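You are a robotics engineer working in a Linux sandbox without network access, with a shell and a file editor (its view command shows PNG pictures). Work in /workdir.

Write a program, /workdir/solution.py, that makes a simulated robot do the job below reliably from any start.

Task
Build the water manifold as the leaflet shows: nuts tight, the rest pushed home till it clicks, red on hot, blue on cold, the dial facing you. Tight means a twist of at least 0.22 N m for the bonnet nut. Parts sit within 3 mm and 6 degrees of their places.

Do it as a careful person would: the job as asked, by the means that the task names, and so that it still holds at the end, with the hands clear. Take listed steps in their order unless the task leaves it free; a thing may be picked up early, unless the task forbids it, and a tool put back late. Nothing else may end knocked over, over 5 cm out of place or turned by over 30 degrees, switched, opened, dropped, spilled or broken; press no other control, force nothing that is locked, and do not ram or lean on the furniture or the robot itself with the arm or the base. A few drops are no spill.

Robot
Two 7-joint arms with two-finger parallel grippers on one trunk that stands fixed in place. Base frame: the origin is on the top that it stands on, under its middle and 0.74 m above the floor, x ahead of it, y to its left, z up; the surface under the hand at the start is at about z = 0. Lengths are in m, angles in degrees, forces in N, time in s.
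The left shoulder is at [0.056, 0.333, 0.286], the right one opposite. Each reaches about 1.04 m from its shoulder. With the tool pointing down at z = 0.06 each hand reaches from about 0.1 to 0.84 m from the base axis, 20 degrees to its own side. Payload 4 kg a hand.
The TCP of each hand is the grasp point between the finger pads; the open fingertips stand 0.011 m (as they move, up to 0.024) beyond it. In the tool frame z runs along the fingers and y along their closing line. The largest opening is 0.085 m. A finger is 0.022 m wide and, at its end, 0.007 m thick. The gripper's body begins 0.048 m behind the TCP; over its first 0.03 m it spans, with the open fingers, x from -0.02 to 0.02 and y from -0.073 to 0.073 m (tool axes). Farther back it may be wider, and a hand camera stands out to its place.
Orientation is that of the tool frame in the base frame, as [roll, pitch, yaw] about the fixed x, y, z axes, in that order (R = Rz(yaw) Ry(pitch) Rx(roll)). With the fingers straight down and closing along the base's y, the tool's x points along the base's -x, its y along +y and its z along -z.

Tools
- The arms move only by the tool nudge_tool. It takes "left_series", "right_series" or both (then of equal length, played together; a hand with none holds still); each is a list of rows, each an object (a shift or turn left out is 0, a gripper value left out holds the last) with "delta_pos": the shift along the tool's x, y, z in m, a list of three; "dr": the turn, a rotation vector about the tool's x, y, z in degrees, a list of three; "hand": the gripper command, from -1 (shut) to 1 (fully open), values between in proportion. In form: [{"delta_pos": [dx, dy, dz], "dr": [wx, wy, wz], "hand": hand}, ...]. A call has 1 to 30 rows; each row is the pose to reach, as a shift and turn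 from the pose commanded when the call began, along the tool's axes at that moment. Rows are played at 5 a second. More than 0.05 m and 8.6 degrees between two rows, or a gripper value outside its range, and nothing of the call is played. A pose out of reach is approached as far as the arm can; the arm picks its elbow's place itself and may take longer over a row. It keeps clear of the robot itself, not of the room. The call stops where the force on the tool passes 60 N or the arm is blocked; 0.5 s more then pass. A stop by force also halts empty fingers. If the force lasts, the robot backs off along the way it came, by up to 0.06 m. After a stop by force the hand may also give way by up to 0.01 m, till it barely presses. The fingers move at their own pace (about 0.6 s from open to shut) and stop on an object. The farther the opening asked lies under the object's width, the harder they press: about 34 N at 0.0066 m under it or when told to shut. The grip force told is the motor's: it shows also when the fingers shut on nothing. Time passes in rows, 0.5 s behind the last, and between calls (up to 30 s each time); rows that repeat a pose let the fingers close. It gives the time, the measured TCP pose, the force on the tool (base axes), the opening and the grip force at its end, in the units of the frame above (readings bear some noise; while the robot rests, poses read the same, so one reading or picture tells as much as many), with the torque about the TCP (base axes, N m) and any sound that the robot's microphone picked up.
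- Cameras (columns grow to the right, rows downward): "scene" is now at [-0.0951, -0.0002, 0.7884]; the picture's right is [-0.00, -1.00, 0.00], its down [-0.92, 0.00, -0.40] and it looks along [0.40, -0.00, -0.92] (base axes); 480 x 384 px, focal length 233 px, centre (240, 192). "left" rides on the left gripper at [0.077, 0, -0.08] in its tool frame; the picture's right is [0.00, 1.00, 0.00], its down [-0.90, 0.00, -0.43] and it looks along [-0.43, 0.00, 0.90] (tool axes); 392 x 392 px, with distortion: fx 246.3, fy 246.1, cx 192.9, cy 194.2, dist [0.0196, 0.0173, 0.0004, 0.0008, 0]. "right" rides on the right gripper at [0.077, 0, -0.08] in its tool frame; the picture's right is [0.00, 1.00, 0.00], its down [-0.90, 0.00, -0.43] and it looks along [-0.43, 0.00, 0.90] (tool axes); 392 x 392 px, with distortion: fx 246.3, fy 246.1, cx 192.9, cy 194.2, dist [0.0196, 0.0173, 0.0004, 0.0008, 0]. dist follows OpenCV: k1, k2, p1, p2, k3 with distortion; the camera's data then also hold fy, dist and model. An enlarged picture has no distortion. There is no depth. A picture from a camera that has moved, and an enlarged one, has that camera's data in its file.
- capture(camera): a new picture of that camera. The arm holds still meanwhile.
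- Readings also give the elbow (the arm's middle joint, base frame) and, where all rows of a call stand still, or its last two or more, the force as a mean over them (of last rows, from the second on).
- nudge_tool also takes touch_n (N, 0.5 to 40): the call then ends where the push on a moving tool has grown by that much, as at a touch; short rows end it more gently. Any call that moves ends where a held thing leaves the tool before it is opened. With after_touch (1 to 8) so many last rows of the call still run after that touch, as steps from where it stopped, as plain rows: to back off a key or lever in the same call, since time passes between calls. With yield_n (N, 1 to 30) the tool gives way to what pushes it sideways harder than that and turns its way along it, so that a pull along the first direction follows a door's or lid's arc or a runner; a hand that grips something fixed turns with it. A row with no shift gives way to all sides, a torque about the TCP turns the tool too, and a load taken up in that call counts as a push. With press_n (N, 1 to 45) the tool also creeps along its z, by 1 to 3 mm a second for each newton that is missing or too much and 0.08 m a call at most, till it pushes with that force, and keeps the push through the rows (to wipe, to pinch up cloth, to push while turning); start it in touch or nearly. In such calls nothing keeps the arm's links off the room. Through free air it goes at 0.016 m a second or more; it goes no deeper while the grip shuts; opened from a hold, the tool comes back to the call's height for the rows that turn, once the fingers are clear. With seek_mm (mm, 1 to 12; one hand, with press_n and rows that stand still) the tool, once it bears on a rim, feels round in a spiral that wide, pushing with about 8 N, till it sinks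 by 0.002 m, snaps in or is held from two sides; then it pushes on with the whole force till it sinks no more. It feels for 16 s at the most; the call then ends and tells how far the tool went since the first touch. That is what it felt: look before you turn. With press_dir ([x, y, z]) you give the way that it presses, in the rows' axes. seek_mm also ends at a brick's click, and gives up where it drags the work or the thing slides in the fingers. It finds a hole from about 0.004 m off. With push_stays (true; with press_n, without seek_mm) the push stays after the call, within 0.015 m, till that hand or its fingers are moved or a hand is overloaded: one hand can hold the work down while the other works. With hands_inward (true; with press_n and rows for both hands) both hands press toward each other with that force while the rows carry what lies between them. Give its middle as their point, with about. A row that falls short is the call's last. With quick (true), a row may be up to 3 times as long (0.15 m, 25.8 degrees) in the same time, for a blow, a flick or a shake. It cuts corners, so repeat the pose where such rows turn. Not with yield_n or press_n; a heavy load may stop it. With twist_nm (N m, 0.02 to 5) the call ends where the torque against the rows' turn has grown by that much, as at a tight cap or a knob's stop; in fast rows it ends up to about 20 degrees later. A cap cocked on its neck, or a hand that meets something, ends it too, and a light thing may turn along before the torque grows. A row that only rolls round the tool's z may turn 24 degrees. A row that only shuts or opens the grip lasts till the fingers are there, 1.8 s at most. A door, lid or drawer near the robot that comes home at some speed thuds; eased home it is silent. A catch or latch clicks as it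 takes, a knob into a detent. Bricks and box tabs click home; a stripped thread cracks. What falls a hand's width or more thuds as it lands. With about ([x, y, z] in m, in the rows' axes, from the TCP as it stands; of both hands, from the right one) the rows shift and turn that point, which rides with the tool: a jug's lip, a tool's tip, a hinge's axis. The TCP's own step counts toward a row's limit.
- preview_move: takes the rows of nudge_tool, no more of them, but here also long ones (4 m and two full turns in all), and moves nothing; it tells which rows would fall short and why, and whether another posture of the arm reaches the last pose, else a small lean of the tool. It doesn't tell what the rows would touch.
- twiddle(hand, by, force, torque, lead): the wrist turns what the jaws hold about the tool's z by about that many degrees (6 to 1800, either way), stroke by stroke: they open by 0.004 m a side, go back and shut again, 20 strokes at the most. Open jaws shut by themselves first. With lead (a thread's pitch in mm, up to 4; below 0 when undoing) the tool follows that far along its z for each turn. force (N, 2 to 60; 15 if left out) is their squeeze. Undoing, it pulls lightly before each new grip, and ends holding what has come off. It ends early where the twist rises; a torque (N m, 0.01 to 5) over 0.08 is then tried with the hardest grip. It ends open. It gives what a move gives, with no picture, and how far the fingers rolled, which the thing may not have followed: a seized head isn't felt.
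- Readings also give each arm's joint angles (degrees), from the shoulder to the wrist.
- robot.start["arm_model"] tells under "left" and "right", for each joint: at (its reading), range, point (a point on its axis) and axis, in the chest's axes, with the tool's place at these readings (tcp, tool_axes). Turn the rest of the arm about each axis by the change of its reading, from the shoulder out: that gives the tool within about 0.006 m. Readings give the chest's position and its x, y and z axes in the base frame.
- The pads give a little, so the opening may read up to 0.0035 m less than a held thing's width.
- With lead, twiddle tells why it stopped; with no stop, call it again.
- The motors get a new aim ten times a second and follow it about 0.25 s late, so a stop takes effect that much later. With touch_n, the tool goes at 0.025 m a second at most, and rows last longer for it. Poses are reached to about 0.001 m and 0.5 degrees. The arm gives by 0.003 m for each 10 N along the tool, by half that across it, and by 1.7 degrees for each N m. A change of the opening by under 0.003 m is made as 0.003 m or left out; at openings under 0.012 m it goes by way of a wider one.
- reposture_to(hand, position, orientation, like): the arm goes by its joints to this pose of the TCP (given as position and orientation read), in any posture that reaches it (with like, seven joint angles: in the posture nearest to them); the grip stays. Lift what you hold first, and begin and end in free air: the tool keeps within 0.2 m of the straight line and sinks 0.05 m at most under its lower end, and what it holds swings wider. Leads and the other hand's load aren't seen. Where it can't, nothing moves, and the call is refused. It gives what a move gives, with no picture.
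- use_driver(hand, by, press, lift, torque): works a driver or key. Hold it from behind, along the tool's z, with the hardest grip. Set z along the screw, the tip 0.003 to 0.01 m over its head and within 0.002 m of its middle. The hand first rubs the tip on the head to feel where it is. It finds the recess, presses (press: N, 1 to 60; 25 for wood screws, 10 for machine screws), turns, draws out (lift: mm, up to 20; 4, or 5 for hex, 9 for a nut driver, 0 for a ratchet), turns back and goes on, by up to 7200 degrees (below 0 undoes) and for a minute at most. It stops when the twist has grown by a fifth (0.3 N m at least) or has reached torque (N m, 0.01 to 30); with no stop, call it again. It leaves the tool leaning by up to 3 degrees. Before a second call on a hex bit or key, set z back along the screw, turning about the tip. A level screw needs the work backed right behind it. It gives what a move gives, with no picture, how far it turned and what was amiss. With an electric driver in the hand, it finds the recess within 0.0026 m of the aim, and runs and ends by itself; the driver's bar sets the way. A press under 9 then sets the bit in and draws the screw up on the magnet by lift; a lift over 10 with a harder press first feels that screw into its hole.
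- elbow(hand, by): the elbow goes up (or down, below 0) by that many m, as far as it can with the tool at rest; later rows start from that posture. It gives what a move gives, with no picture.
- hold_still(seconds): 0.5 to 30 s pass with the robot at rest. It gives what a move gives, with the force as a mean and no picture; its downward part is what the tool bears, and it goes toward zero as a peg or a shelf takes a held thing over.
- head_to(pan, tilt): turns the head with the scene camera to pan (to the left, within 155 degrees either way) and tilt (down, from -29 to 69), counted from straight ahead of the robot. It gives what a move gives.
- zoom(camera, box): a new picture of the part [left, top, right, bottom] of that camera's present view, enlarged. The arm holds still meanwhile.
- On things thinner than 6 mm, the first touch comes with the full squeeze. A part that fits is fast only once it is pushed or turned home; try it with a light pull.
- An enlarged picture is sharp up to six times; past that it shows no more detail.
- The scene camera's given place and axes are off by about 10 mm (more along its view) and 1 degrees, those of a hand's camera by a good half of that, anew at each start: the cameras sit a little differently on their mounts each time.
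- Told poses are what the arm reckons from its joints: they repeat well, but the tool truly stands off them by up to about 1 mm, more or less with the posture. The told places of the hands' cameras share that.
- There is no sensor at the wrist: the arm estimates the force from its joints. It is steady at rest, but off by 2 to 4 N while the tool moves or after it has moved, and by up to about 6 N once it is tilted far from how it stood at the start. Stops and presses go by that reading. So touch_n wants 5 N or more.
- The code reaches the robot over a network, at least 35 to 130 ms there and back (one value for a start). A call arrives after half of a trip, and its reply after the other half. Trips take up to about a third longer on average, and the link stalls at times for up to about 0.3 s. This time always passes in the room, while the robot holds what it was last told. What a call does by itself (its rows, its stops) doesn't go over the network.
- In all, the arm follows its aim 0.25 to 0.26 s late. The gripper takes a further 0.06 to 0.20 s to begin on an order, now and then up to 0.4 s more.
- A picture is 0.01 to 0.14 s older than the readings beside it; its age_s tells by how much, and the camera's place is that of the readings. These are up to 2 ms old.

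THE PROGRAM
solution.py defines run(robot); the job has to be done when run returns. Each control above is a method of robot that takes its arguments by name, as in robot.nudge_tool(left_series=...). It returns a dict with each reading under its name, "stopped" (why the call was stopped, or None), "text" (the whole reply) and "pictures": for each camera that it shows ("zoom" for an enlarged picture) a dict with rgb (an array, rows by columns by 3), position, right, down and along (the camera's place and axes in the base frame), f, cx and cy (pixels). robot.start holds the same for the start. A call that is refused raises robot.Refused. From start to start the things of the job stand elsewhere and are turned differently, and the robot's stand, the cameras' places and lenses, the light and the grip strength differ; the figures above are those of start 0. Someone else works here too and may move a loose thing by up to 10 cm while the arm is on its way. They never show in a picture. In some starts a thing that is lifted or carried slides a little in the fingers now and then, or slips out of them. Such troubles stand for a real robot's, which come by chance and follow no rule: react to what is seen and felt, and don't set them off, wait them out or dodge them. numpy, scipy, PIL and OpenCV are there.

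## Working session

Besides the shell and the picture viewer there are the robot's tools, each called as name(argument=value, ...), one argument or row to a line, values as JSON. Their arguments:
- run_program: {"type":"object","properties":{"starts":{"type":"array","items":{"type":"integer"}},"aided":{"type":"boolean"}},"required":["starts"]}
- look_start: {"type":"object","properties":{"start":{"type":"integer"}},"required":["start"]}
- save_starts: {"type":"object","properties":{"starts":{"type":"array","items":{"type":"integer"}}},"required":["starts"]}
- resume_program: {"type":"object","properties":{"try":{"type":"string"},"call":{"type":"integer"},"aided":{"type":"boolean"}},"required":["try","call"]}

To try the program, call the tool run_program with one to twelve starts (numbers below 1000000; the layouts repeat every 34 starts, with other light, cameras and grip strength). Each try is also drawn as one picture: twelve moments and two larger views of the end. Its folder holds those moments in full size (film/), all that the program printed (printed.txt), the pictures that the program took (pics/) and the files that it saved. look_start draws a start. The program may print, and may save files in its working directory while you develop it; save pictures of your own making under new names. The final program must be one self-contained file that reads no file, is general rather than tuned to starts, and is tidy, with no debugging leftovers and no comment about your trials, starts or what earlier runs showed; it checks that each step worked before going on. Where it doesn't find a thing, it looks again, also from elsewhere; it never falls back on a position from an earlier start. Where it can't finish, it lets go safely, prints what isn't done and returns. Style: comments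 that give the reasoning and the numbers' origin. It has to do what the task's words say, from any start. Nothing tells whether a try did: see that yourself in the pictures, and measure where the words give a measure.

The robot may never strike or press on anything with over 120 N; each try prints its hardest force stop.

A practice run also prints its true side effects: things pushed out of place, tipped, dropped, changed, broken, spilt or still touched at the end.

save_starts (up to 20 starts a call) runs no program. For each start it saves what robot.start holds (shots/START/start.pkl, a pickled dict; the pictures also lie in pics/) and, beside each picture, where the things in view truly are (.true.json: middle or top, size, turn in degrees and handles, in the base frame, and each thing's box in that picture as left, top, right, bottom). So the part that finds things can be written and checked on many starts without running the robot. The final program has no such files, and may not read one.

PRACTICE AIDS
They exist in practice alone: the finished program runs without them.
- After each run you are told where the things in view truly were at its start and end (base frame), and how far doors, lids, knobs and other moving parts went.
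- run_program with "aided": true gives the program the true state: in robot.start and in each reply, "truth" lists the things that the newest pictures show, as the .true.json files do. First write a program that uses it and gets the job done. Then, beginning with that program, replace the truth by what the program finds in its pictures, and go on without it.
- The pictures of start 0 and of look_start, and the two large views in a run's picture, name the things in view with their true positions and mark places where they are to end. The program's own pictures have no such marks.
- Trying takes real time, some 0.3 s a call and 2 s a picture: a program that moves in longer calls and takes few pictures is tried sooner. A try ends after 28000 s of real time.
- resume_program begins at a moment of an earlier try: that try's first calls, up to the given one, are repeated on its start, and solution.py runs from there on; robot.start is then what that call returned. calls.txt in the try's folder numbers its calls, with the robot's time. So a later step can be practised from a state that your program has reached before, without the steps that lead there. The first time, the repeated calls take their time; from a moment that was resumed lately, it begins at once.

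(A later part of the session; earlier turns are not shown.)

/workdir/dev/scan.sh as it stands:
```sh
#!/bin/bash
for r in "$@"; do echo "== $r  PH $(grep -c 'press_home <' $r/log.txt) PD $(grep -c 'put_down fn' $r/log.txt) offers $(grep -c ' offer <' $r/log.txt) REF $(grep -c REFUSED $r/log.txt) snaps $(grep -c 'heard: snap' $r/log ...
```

View /tmp/a.png

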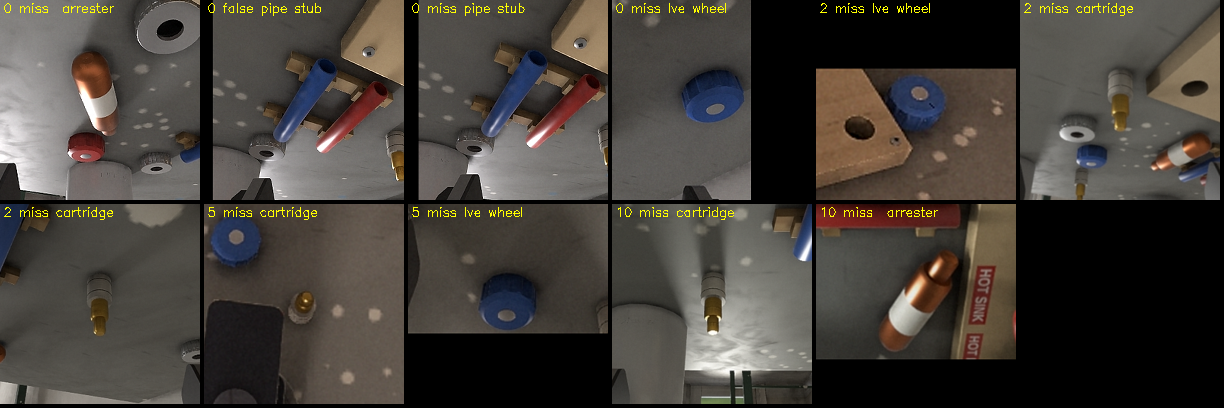

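run_program(
  starts=[17,18,19,20,21,22,23],
)

```text
start 17: the program ran to its end; ended at 1373 s after 438 calls; force stops 0; side effects: none; picture: runs/031_start17/film.png
truly, at the start (base frame, m): valve cartridge middle [0.503, 0.14, 0.026], turned 119.0 degrees; valve cartridge middle [0.11, 0.222, 0.026], turned 106.0 degrees; valve cartridge middle [0.14, -0.285, 0.026], turned -59.0 degrees; valve cartridge middle [0.483, 0.035, 0.026], turned -164.0 degrees; bonnet nut middle [0.276, 0.44, 0.008], turned 177.0 degrees; red valve wheel middle [0.332, 0.568, 0.01], turned -142.0 degrees; red pipe stub middle [0.238, -0.157, 0.016], turned -90.0 degrees; bonnet nut middle [0.489, 0.279, 0.008], turned -34.0 degrees; red valve wheel middle [0.402, -0.405, 0.01], turned -102.0 degrees; red pipe stub middle [0.238, 0.249, 0.016], turned -90.0 degrees; bonnet nut middle [0.456, -0.132, 0.008], turned -113.0 degrees; blue valve wheel middle [0.351, 0.498, 0.01], turned -110.0 degrees; blue pipe stub middle [0.238, -0.201, 0.016], turned -90.0 degrees; bonnet nut middle [0.264, 0.037, 0.008], turned -163.0 degrees; blue valve wheel middle [0.238, -0.432, 0.01], turned -168.0 degrees; blue pipe stub middle [0.238, 0.293, 0.016], turned -90.0 degrees
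truly, at the end (base frame, m): valve cartridge middle [0.375, 0.113, 0.088], turned -54.0 degrees; valve cartridge middle [0.375, -0.023, 0.088], turned 53.0 degrees; bonnet nut middle [0.375, 0.18, 0.082], turned 84.0 degrees; red valve wheel middle [0.375, 0.181, 0.112], turned 140.0 degrees; red pipe stub middle [0.299, 0.113, 0.046], turned -90.0 degrees; bonnet nut middle [0.375, 0.113, 0.082], turned 154.0 degrees; red valve wheel middle [0.375, 0.113, 0.112], turned 62.0 degrees; red pipe stub middle [0.299, 0.18, 0.046], turned -90.0 degrees; bonnet nut middle [0.375, -0.09, 0.082], turned 78.0 degrees; blue valve wheel middle [0.375, -0.023, 0.112], turned 0.0 degrees; blue pipe stub middle [0.299, -0.09, 0.046], turned 90.0 degrees; bonnet nut middle [0.375, -0.023, 0.082], turned 28.0 degrees; blue valve wheel middle [0.376, -0.09, 0.112], turned -26.0 degrees; blue pipe stub middle [0.299, -0.023, 0.046], turned 90.0 degrees; hammer arrester middle [0.375, 0.245, 0.111], turned -36.0 degrees; hammer arrester middle [0.375, -0.155, 0.111], turned 57.0 degrees
The dial is 1.4 degrees from facing the front.
The manifold is built.
calls 438 clock 1373 real 860

start 18: the program ran to its end; ended at 1475 s after 482 calls; force stops 0; side effects: none; picture: runs/031_start18/film.png
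truly, at the start (base frame, m): valve cartridge middle [0.138, 0.241, 0.026], turned -110.0 degrees; valve cartridge middle [0.594, 0.174, 0.026], turned 134.0 degrees; valve cartridge middle [0.216, -0.268, 0.026], turned -97.0 degrees; bonnet nut middle [0.403, 0.319, 0.008], turned 155.0 degrees; red valve wheel middle [0.178, -0.2, 0.01], turned 2.0 degrees; red pipe stub middle [0.238, -0.357, 0.016], turned -90.0 degrees; bonnet nut middle [0.296, 0.287, 0.008], turned -23.0 degrees; red pipe stub middle [0.238, 0.049, 0.016], turned -90.0 degrees; bonnet nut middle [0.287, -0.531, 0.008], turned 176.0 degrees; blue valve wheel middle [0.185, 0.187, 0.01], turned 115.0 degrees; blue pipe stub middle [0.238, -0.401, 0.016], turned -90.0 degrees; bonnet nut middle [0.397, -0.629, 0.008], turned 158.0 degrees; blue valve wheel middle [0.083, -0.245, 0.01], turned 17.0 degrees; blue pipe stub middle [0.238, 0.093, 0.016], turned -90.0 degrees; hammer arrester middle [0.354, 0.355, 0.013], turned 87.0 degrees; hammer arrester middle [0.027, -0.452, 0.013], turned -126.0 degrees
truly, at the end (base frame, m): valve cartridge middle [0.374, -0.087, 0.088], turned 18.0 degrees; bonnet nut middle [0.375, -0.02, 0.082], turned 136.0 degrees; red valve wheel middle [0.375, -0.02, 0.112], turned 68.0 degrees; red pipe stub middle [0.299, -0.087, 0.046], turned -90.0 degrees; bonnet nut middle [0.375, -0.087, 0.082], turned 170.0 degrees; red valve wheel middle [0.374, -0.087, 0.112], turned -28.0 degrees; red pipe stub middle [0.299, -0.02, 0.046], turned 90.0 degrees; bonnet nut middle [0.375, -0.223, 0.082], turned 171.0 degrees; blue valve wheel middle [0.375, -0.222, 0.112], turned -28.0 degrees; blue pipe stub middle [0.299, -0.29, 0.046], turned 90.0 degrees; bonnet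 nut middle [0.375, -0.29, 0.082], turned 38.0 degrees; blue valve wheel middle [0.375, -0.289, 0.112], turned 86.0 degrees; blue pipe stub middle [0.299, -0.223, 0.046], turned 90.0 degrees; hammer arrester middle [0.375, 0.045, 0.111], turned -158.0 degrees; hammer arrester middle [0.375, -0.355, 0.111], turned 53.0 degrees; pressure gauge middle [0.375, -0.158, 0.107], turned -90.0 degrees
The dial is 0.9 degrees from facing the front.
The manifold is built.
calls 482 clock 1475 real 881

start 19: the program ran to its end; ended at 1345 s after 418 calls; force stops 0; side effects: none; picture: runs/031_start19/film.png
truly, at the start (base frame, m): valve cartridge middle [0.296, 0.287, 0.026], turned 135.0 degrees; valve cartridge middle [0.355, -0.433, 0.026], turned 169.0 degrees; valve cartridge middle [0.484, -0.608, 0.026], turned 66.0 degrees; bonnet nut middle [0.196, -0.024, 0.008], turned 100.0 degrees; red valve wheel middle [0.198, 0.223, 0.01], turned -141.0 degrees; red pipe stub middle [0.238, -0.357, 0.016], turned -90.0 degrees; bonnet nut middle [0.345, 0.116, 0.008], turned 22.0 degrees; red valve wheel middle [0.296, -0.505, 0.01], turned 31.0 degrees; red pipe stub middle [0.238, 0.049, 0.016], turned -90.0 degrees; bonnet nut middle [0.208, -0.231, 0.008], turned -106.0 degrees; blue valve wheel middle [0.059, 0.224, 0.01], turned -91.0 degrees; blue pipe stub middle [0.238, -0.401, 0.016], turned -90.0 degrees; bonnet nut middle [0.484, -0.537, 0.008], turned -112.0 degrees; blue valve wheel middle [0.214, -0.494, 0.01], turned -78.0 degrees; blue pipe stub middle [0.238, 0.093, 0.016], turned -90.0 degrees; hammer arrester middle [0.398, 0.371, 0.013], turned -12.0 degrees
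truly, at the end (base frame, m): valve cartridge middle [0.376, -0.02, 0.088], turned 41.0 degrees; bonnet nut middle [0.375, -0.087, 0.082], turned -68.0 degrees; red valve wheel middle [0.376, -0.02, 0.112], turned -6.0 degrees; red pipe stub middle [0.299, -0.087, 0.046], turned 90.0 degrees; bonnet nut middle [0.375, -0.02, 0.082], turned 1.0 degrees; red valve wheel middle [0.376, -0.087, 0.112], turned 10.0 degrees; red pipe stub middle [0.299, -0.02, 0.046], turned 90.0 degrees; bonnet nut middle [0.375, -0.223, 0.082], turned 20.0 degrees; blue valve wheel middle [0.376, -0.223, 0.112], turned 28.0 degrees; blue pipe stub middle [0.299, -0.29, 0.046], turned 90.0 degrees; bonnet nut middle [0.375, -0.29, 0.082], turned 127.0 degrees; blue valve wheel middle [0.376, -0.29, 0.112], turned -25.0 degrees; blue pipe stub middle [0.299, -0.223, 0.046], turned 90.0 degrees; hammer arrester middle [0.375, 0.045, 0.111], turned 53.0 degrees; hammer arrester middle [0.375, -0.355, 0.111], turned -124.0 degrees; pressure gauge middle [0.375, -0.158, 0.107], turned -90.0 degrees
The dial is 0.2 degrees from facing the front.
The manifold is built.
calls 418 clock 1345 real 794

start 20: the program ran to its end; ended at 1470 s after 471 calls; force stops 0; side effects: none; picture: runs/031_start20/film.png
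truly, at the start (base frame, m): valve cartridge middle [0.166, 0.235, 0.026], turned -41.0 degrees; valve cartridge middle [0.473, 0.205, 0.026], turned 53.0 degrees; valve cartridge middle [0.321, -0.523, 0.026], turned 9.0 degrees; valve cartridge middle [0.467, -0.181, 0.026], turned -114.0 degrees; bonnet nut middle [0.224, 0.298, 0.008], turned -120.0 degrees; red valve wheel middle [0.211, -0.14, 0.01], turned 159.0 degrees; red pipe stub middle [0.238, -0.357, 0.016], turned -90.0 degrees; bonnet nut middle [0.145, 0.104, 0.008], turned -136.0 degrees; red valve wheel middle [0.0, -0.433, 0.01], turned 60.0 degrees; red pipe stub middle [0.238, 0.049, 0.016], turned -90.0 degrees; bonnet nut middle [0.229, -0.47, 0.008], turned 107.0 degrees; blue valve wheel middle [0.251, -0.026, 0.01], turned -168.0 degrees; blue pipe stub middle [0.238, -0.401, 0.016], turned -90.0 degrees; bonnet nut middle [0.223, -0.536, 0.008], turned 102.0 degrees; blue valve wheel middle [0.399, -0.667, 0.01], turned 150.0 degrees; blue pipe stub middle [0.238, 0.093, 0.016], turned -90.0 degrees
truly, at the end (base frame, m): valve cartridge middle [0.375, -0.087, 0.088], turned -111.0 degrees; valve cartridge middle [0.375, -0.223, 0.088], turned 117.0 degrees; bonnet nut middle [0.375, -0.02, 0.082], turned 72.0 degrees; red valve wheel middle [0.375, -0.02, 0.112], turned -142.0 degrees; red pipe stub middle [0.299, -0.087, 0.046], turned 90.0 degrees; bonnet nut middle [0.375, -0.087, 0.082], turned 52.0 degrees; red valve wheel middle [0.375, -0.087, 0.112], turned 49.0 degrees; red pipe stub middle [0.299, -0.02, 0.046], turned 90.0 degrees; bonnet nut middle [0.375, -0.223, 0.082], turned 89.0 degrees; blue valve wheel middle [0.375, -0.223, 0.112], turned -122.0 degrees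; blue pipe stub middle [0.299, -0.29, 0.046], turned 90.0 degrees; bonnet nut middle [0.375, -0.29, 0.082], turned 92.0 degrees; blue valve wheel middle [0.376, -0.289, 0.112], turned 104.0 degrees; blue pipe stub middle [0.299, -0.223, 0.046], turned 90.0 degrees; hammer arrester middle [0.375, 0.045, 0.111], turned 67.0 degrees; hammer arrester middle [0.375, -0.355, 0.111], turned -22.0 degrees
The dial is 0.1 degrees from facing the front.
The manifold is built.
calls 471 clock 1470 real 938

start 21: the program ran to its end; ended at 1507 s after 470 calls; force stops 0; side effects: none; picture: runs/031_start21/film.png
truly, at the start (base frame, m): valve cartridge middle [0.633, 0.206, 0.026], turned 137.0 degrees; valve cartridge middle [0.139, 0.185, 0.026], turned 84.0 degrees; valve cartridge middle [0.593, -0.408, 0.026], turned -30.0 degrees; valve cartridge middle [0.331, -0.48, 0.026], turned -137.0 degrees; bonnet nut middle [0.263, 0.002, 0.008], turned -146.0 degrees; red valve wheel middle [0.216, 0.24, 0.01], turned -3.0 degrees; red pipe stub middle [0.238, -0.257, 0.016], turned -90.0 degrees; bonnet nut middle [0.173, 0.389, 0.008], turned 169.0 degrees; red valve wheel middle [0.27, -0.161, 0.01], turned -7.0 degrees; red pipe stub middle [0.238, 0.149, 0.016], turned -90.0 degrees; bonnet nut middle [0.453, -0.322, 0.008], turned 74.0 degrees; blue valve wheel middle [0.117, -0.097, 0.01], turned 43.0 degrees; blue pipe stub middle [0.238, -0.301, 0.016], turned -90.0 degrees; bonnet nut middle [0.447, -0.559, 0.008], turned -103.0 degrees; blue valve wheel middle [0.257, -0.375, 0.01], turned -4.0 degrees; blue pipe stub middle [0.238, 0.193, 0.016], turned -90.0 degrees
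truly, at the end (base frame, m): valve cartridge middle [0.375, 0.08, 0.088], turned -34.0 degrees; bonnet nut middle [0.375, 0.013, 0.082], turned 44.0 degrees; red valve wheel middle [0.375, 0.08, 0.112], turned 126.0 degrees; red pipe stub middle [0.299, 0.013, 0.046], turned 90.0 degrees; bonnet nut middle [0.375, 0.08, 0.082], turned 0.0 degrees; red valve wheel middle [0.375, 0.013, 0.112], turned 30.0 degrees; red pipe stub middle [0.299, 0.08, 0.046], turned 90.0 degrees; bonnet nut middle [0.375, -0.123, 0.082], turned -94.0 degrees; blue valve wheel middle [0.375, -0.123, 0.112], turned 165.0 degrees; blue pipe stub middle [0.299, -0.19, 0.046], turned -90.0 degrees; bonnet nut middle [0.375, -0.19, 0.082], turned 88.0 degrees; blue valve wheel middle [0.376, -0.19, 0.112], turned -71.0 degrees; blue pipe stub middle [0.299, -0.123, 0.046], turned 90.0 degrees; hammer arrester middle [0.375, 0.145, 0.111], turned 112.0 degrees; hammer arrester middle [0.375, -0.255, 0.111], turned -37.0 degrees; pressure gauge middle [0.375, -0.058, 0.107], turned -90.0 degrees
The dial is 0.0 degrees from facing the front.
The manifold is built.
calls 470 clock 1507 real 915

start 22: the program ran to its end; ended at 1544 s after 482 calls; force stops 0; side effects: none; picture: runs/031_start22/film.png
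truly, at the start (base frame, m): valve cartridge middle [0.239, 0.479, 0.026], turned 48.0 degrees; valve cartridge middle [0.224, 0.284, 0.026], turned -170.0 degrees; valve cartridge middle [0.524, -0.331, 0.026], turned 101.0 degrees; valve cartridge middle [0.081, -0.1, 0.026], turned 3.0 degrees; bonnet nut middle [0.337, 0.594, 0.008], turned -34.0 degrees; red valve wheel middle [0.462, 0.264, 0.01], turned 68.0 degrees; red pipe stub middle [0.238, -0.057, 0.016], turned -90.0 degrees; bonnet nut middle [0.051, 0.422, 0.008], turned 102.0 degrees; red valve wheel middle [0.327, -0.333, 0.01], turned -68.0 degrees; red pipe stub middle [0.238, 0.349, 0.016], turned -90.0 degrees; bonnet nut middle [0.239, 0.225, 0.008], turned 96.0 degrees; blue valve wheel middle [0.102, 0.248, 0.01], turned -104.0 degrees; blue pipe stub middle [0.238, -0.101, 0.016], turned -90.0 degrees; bonnet nut middle [0.448, -0.118, 0.008], turned 23.0 degrees; blue valve wheel middle [0.292, -0.201, 0.01], turned 158.0 degrees; blue pipe stub middle [0.238, 0.393, 0.016], turned -90.0 degrees
truly, at the end (base frame, m): bonnet nut middle [0.375, 0.28, 0.082], turned 51.0 degrees; red valve wheel middle [0.375, 0.28, 0.112], turned -153.0 degrees; red pipe stub middle [0.299, 0.213, 0.046], turned 90.0 degrees; bonnet nut middle [0.375, 0.213, 0.082], turned -50.0 degrees; red valve wheel middle [0.375, 0.214, 0.112], turned 83.0 degrees; red pipe stub middle [0.299, 0.28, 0.046], turned 90.0 degrees; bonnet nut middle [0.375, 0.077, 0.082], turned -71.0 degrees; blue valve wheel middle [0.375, 0.077, 0.112], turned 98.0 degrees; blue pipe stub middle [0.299, 0.01, 0.046], turned 90.0 degrees; bonnet nut middle [0.375, 0.01, 0.082], turned 2.0 degrees; blue valve wheel middle [0.375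, 0.01, 0.112], turned -65.0 degrees; blue pipe stub middle [0.299, 0.077, 0.046], turned 90.0 degrees; hammer arrester middle [0.375, 0.345, 0.111], turned 51.0 degrees; hammer arrester middle [0.375, -0.055, 0.111], turned -48.0 degrees; pressure gauge middle [0.375, 0.142, 0.107], turned -90.0 degrees
The dial is 0.2 degrees from facing the front.
The manifold is built.
calls 482 clock 1544 real 956

start 23: the program ran to its end; ended at 1614 s after 493 calls; force stops 0; side effects: none; picture: runs/031_start23/film.png
truly, at the start (base frame, m): valve cartridge middle [0.137, -0.232, 0.026], turned -166.0 degrees; valve cartridge middle [0.324, 0.073, 0.026], turned -41.0 degrees; valve cartridge middle [0.552, -0.164, 0.026], turned 168.0 degrees; valve cartridge middle [0.813, -0.415, 0.026], turned -97.0 degrees; bonnet nut middle [0.004, -0.142, 0.008], turned -103.0 degrees; red valve wheel middle [0.218, 0.093, 0.01], turned 7.0 degrees; red pipe stub middle [0.421, -0.367, 0.016], turned -45.0 degrees; bonnet nut middle [0.223, 0.247, 0.008], turned 30.0 degrees; red valve wheel middle [0.39, -0.516, 0.01], turned -169.0 degrees; red pipe stub middle [0.134, -0.08, 0.016], turned -45.0 degrees; bonnet nut middle [0.507, -0.496, 0.008], turned -163.0 degrees; blue valve wheel middle [0.269, -0.245, 0.01], turned -22.0 degrees; blue pipe stub middle [0.452, -0.398, 0.016], turned -45.0 degrees; bonnet nut middle [0.489, -0.601, 0.008], turned 135.0 degrees; blue pipe stub middle [0.103, -0.049, 0.016], turned -45.0 degrees; hammer arrester middle [0.075, 0.203, 0.013], turned -64.0 degrees
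truly, at the end (base frame, m): valve cartridge middle [0.279, -0.032, 0.088], turned -59.0 degrees; valve cartridge middle [0.423, -0.175, 0.088], turned -99.0 degrees; valve cartridge middle [0.47, -0.223, 0.088], turned 15.0 degrees; bonnet nut middle [0.327, -0.079, 0.082], turned 86.0 degrees; red valve wheel middle [0.279, -0.032, 0.112], turned 96.0 degrees; red pipe stub middle [0.273, -0.133, 0.046], turned 135.0 degrees; bonnet nut middle [0.279, -0.032, 0.082], turned -139.0 degrees; red valve wheel middle [0.326, -0.08, 0.112], turned -42.0 degrees; red pipe stub middle [0.226, -0.086, 0.046], turned 135.0 degrees; bonnet nut middle [0.423, -0.175, 0.082], turned 32.0 degrees; blue valve wheel middle [0.423, -0.175, 0.112], turned 43.0 degrees; blue pipe stub middle [0.416, -0.276, 0.046], turned -45.0 degrees; bonnet nut middle [0.47, -0.223, 0.082], turned -30.0 degrees; blue valve wheel middle [0.47, -0.223, 0.112], turned 110.0 degrees; blue pipe stub middle [0.369, -0.229, 0.046], turned 135.0 degrees; hammer arrester middle [0.233, 0.014, 0.111], turned 23.0 degrees
The dial is 0.6 degrees from facing the front.
The manifold is built.
calls 493 clock 1614 real 1023
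```

```bash
cd /workdir; dev/scan.sh runs/031_*
```

```text
== runs/031_start17  PH 3 PD 0 offers 21 REF 0 snaps 11 nuts 720 370 720 358 720 354 720 370  
980: 430   1353   849    PRINT The dial is 1.4 degrees from facing the front.
== runs/031_start18  PH 5 PD 1 offers 19 REF 0 snaps 11 nuts 720 363 720 381 720 368 720 364  
595: 272    979   615  PRINT Setback: the fingers did not get hold of a blue valve wheel.
== runs/031_start19  PH 1 PD 1 offers 19 REF 0 snaps 11 nuts 720 363 720 374 720 332 720 364  
349: 159    557   364  PRINT Setback: the fingers did not get hold of a bonnet nut.
== runs/031_start20  PH 4 PD 1 offers 22 REF 4 snaps 11 nuts 720 360 720 352 720 372 720 369  
530: 237    910   622  PRINT Setback: there is no free route for the right arm.
576: 256    953   652  PRINT Setback: the right arm was stopped: stopped (right hand): the held thing left the tool; the commanded pose is now the mea
577: 256    953   652  PRINT Setback: a red valve wheel slipped out of the fingers.
== runs/031_start21  PH 4 PD 2 offers 19 REF 0 snaps 11 nuts 720 356 720 380 720 374 720 371  
== runs/031_start22  PH 3 PD 1 offers 19 REF 3 snaps 11 nuts 720 356 720 363 720 373 720 363  
559: 259   1003   651  PRINT Setback: the fingers did not get hold of a blue valve wheel.
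== runs/031_start23  PH 2 PD 2 offers 20 REF 0 snaps 11 nuts 720 364 720 378 720 385 720 370  
```

View /workdir/runs/031_start23/film.png

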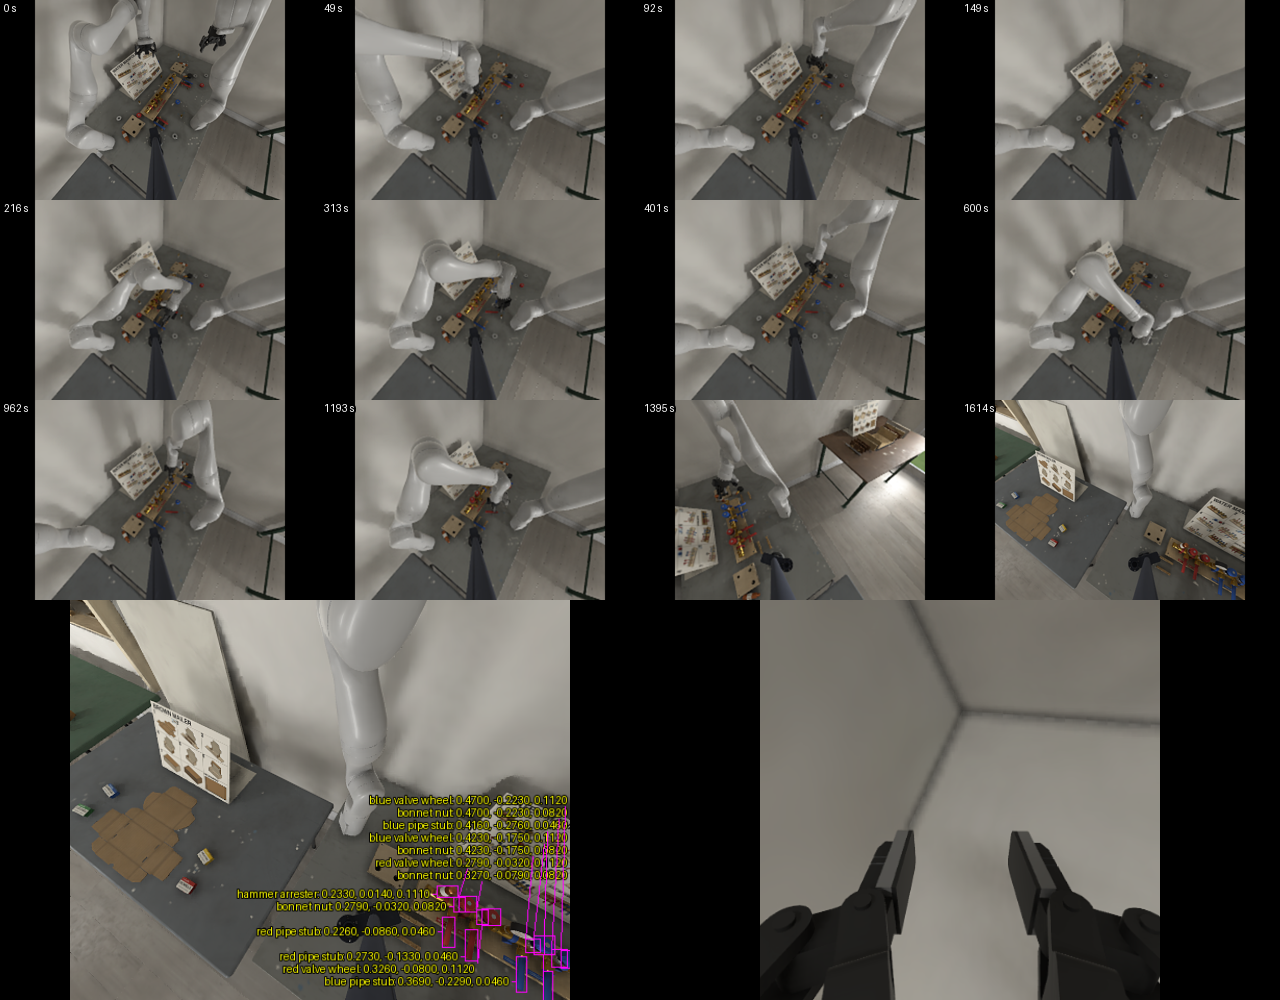

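```bash
cd /workdir && ls && wc -l src/*.py && cat dev/build.sh && cat dev/log.py
```

```text
data
dev
pics
runs
shots
solution.py
src
start0
   167 src/1_geometry.py
   309 src/2_kit.py
   271 src/3_vision.py
   290 src/3b_finder.py
   263 src/4_robot.py
   255 src/5_room.py
   271 src/6_sight.py
   318 src/7_planner.py
   388 src/8_fitter.py
  2532 total
#!/bin/bash
# build.sh [dev tail files...]
cd /workdir; cat src/*.py "$@" > solution.py; cat src/*.py > dev/core.py; cat src/*.py dev/log.py > dev/devcore.py
python -c "import ast;ast.parse(open('solution.py').read())"


# ---- dev logging tail ----
import pickle, time, traceback
np.set_printoptions(precision=1, suppress=True, linewidth=220)
_LOG = open('log.txt', 'w') if __name__ != 'devcore' else __import__('sys').stdout; _S = dict(F=None, n=0, depth=0, t0=time.time(), views=[], truth={})
def L(*a):
    F = _S['F']; c = F.room.link.readings['clock'] if F else 0
    print(f"{_S['n']:4d} {c:6.0f} {time.time()-_S['t0']:5.0f} " + '  ' * _S['depth'], *a, file=_LOG, flush=True)
_print = print
def print(*a, **k):
    if 'file' in k: return _print(*a, **k)
    L('PRINT', *a); _S['p'] = _S.get('p', 0) + 1
    if a[0].startswith(("Not", "The")): _print(a[0][:160])
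def _d(x):
    if isinstance(x, Part): return f"<{x.kind.name} {x.rest} {x.centre*1000} s{x.score:.2f}>"
    if isinstance(x, Slot): return f"<{x.kind.family}@{x.pose[1,3]*1000:.0f}>"
    if isinstance(x, (Arm, Kind)): return x.name
    if isinstance(x, Held): return f"Held({_d(x.hold)} n{len(x.likeness.outline[0])} {x.sure})"
    if isinstance(x, Drag): return f"Drag({x.arm.name} {_d(x.part)} way {x.way*1000} tool {_d(x.tool)})"
    if isinstance(x, Plan): return f"Plan({x.cost:.1f} {x.arm.name} {_d(x.part)} w{x.width*1000:.0f} tilt {tilt_of(x.part.pose@inverse(x.hold)):.0f}/{tilt_of(x.placing.goal@inverse(x.hold)):.0f})"
    if isinstance(x, np.ndarray) and x.shape == (4, 4): return f"[{x[:3,3]*1000} z{np.round(x[:3,2],2).tolist()}]"
    if isinstance(x, np.ndarray) and x.shape == (3,): return f"{x*1000}"
    if isinstance(x, np.ndarray): return f"arr{x.shape}"
    if isinstance(x, (tuple, list)): return '(' + ', '.join(_d(v) for v in x[:6]) + ')' if len(x) < 7 else f'list{len(x)}'
    if isinstance(x, float): return f"{x:.4g}"
    if isinstance(x, View): return 'view'
    if callable(x): return 'fn'
    return str(x)[:60]
def _wrap(cls, name, after=None):
    if not hasattr(cls, name): return
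    f = getattr(cls, name)
    def g(self, *a, **k):
        L(f"{name}", *map(_d, a)); _S['depth'] += 1
        try: r = f(self, *a, **k)
        except Setback as e:
            _S['depth'] -= 1; L(f"!{name}: {e}"); raise
        _S['depth'] -= 1
        if r is not None or after: L(f"={name}", _d(r) if r is not None else '', after(self) if after else '')
        return r
    setattr(cls, name, g)
_call = Link.call
def _logged(self, control, **k):
    if time.time() - _S['t0'] > LIMIT: raise TimeoutError('dev limit')
    try: r = _call(self, control, **k)
    except Setback:
        _S['n'] += 1; L('REFUSED', k, 'from', self.readings[k['hand'] + '_joint angles'] if 'hand' in k else ''); raise
    _S['n'] += 1
    if control == 'zoom': _S['pic'] = r['pictures']['zoom']
    for t in r.get('truth') or []: _S['truth'].setdefault(_S['n'], []).append(t)
    F = _S['F']
    heard = [l for l in r['text'].splitlines() if l.startswith(('heard', 'stopped', 'fingers rolled'))]
    heard = [l.split(': the force on the tool changed')[0] for l in heard]
    if control in ('nudge_tool', 'twiddle') or heard:
        side = k.get('hand') or ('left' if 'left_series' in k else 'right'); arm = F.room.arms[side == 'right']
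        rows = k.get(side + '_series', [])
        L(f". {control[:5]} {side[0]} n{len(rows)} {({a:b for a,b in k.items() if 'series' not in a and a in ('touch_n','press_n','by','seek_mm','twist_nm')}) or ''} p{arm.pose[:3,3]*1000} gap {arm.gap*1000:.1f} f{arm.force}", *heard)
    return r
Link.call = _logged
_snap = Camera.snapshot
def _snapshot(self, *a):
    v = _snap(self, *a); v.pic, v.cast = _S['pic'], self.cast; F = _S['F']
    import sys as _sys
    fr = _sys._getframe(); names = []
    while fr: names.append(fr.f_code.co_name); fr = fr.f_back
    names = [n for n in names if n not in ('g', '_snapshot', 'aim', 'picture', 'hand_picture', 'head_picture', 'picture_of_held')]
    held = getattr(F, 'held', None)
    _S['views'].append(dict(n=_S['n'], tag=names[0], cam=self.name, pic=_S['pic'], camera=v.camera, cast=self.cast, blockers=v.blockers,
                            tool=self.pose if isinstance(self, Arm) else None, gap=self.gap if isinstance(self, Arm) else None,
                            held=held and (held.part.kind.name, held.hold), loose=[(p.kind.name, p.pose, p.rest, p.score) for p in F.room.loose],
                            fitted=[(p.kind.name, p.pose) for p in F.room.fitted], leaflet=F.room.leaflet))
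    L('. view', self.name, names[0]); return v
Camera.snapshot = _snapshot
_judge = judge
def judge(views, kind, pose, ways, others):
    r = _judge(views, kind, pose, ways, others)
    import sys as _sys
    who = _sys._getframe(1).f_code.co_name; who2 = _sys._getframe(2).f_code.co_name
    if who != 'settle' or who2 == 'hold_at_rest':
        L(f"judge {who} {kind.name} moved {(apply(r[0],kind.centre)-apply(pose,kind.centre))*1000} turned {rotation_between(pose,r[0])} score {r[1]:.2f} seen {r[2]:.2f}")
    return r
for _n in [n for n, v in vars(Fitter).items() if callable(v) and not n.startswith('_') and n not in ('check_held', 'picture_of_held', 'empty_hand', 'advance', 'carry_out', 'assemble', 'build', 'twiddle')]: _wrap(Fitter, _n)
for _n in ('calibrate', 'survey', 'look_closer', 'take_stock'): _wrap(Sight, _n, lambda s: f"missing {[k.name for k in s.missing()]}")
_wrap(Sight, 'local_shift'); _wrap(Planner, 'next_move'); _wrap(Room, 'travel')
_init = Fitter.__init__
def _finit(self, robot):
    _init(self, robot); _S['F'] = self
Fitter.__init__ = _finit
import copyreg, io, os, zlib
class _P(pickle.Pickler):
    def persistent_id(self, o):
        if isinstance(o, Kind): return ('kind', o.name)
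        if o is _S['F'].room.link.robot: return ('robot',)
        if isinstance(o, type) and o.__name__ in ('Fitter','Room','Link','Camera','Arm','Sight','Planner','Part','Slot','Plan','Placing','View','Held','Likeness'): return ('class', o.__name__)
        if isinstance(o, View): return ('view', o.pic, o.camera, o.cast, o.blockers)
class _U(pickle.Unpickler):
    def persistent_load(self, p):
        if p[0] == 'kind': return KINDS[p[1]]
        if p[0] == 'robot': return self.robot
        if p[0] == 'class': return globals()[p[1]]
        v = View(*p[1:]); v.pic, v.cast = p[1], p[3]; return v
def _dump(tag):
    with open(f"state_{_S['n']:04d}_{tag}.pk", 'wb') as f: _P(f).dump(_S['F'])
def _undump(path, robot):
    u = _U(open(path, 'rb')); u.robot = robot; return u.load()
_adv = Fitter.advance
def _advance(self, slots):
    _dump('adv')
    try: return _adv(self, slots)
    except Setback:
        _dump('fail'); raise
Fitter.advance = _advance
_bld = Fitter.build
def _build(self):
    try: _bld(self)
    except Exception:
        L(traceback.format_exc()); _print(traceback.format_exc()[-900:]); raise
Fitter.build = _build
_run = run
RESUME = None
LIMIT = 4000
def _resume(robot):
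    import glob
    F = _S['F'] = _undump(glob.glob(f'/workdir/runs/{RESUME[0]}/state_{RESUME[1]:04d}_*.pk')[0], robot); _S['n'] = RESUME[1]
    F.room.link.readings.update(robot.start)
    if 'EXPERIMENT' in globals(): return EXPERIMENT(F)
    F.assemble(); F.withdraw(); _print([str(s) for ss in F.steps for s in ss if not s.done])
def run(robot):
    try: (_resume if RESUME else _run)(robot)
    except Exception:
        L(traceback.format_exc()); _print(traceback.format_exc()[-900:])
    F = _S['F']
    pickle.dump(dict(views=_S['views'], truth=_S['truth'], bench=[a.bench for a in F.room.arms], head=F.room.head.bench,
                     correction=[a.correction for a in F.room.arms], start=dict(robot.start)), open('views.pkl', 'wb'))
    _print(f"calls {_S['n']} clock {F.room.link.readings['clock']:.0f} real {time.time()-_S['t0']:.0f}")
_fe = fit_edges
def fit_edges(views, model, pose, *a, **k):
    r = _fe(views, model, pose, *a, **k)
    if isinstance(model, Likeness): L(f"like moved {(apply(r[0],model.centre)-apply(pose,model.centre))*1000} turned {norm(rotation_between(pose,r[0])):.1f} score {r[1]:.2f}")
    return r
```

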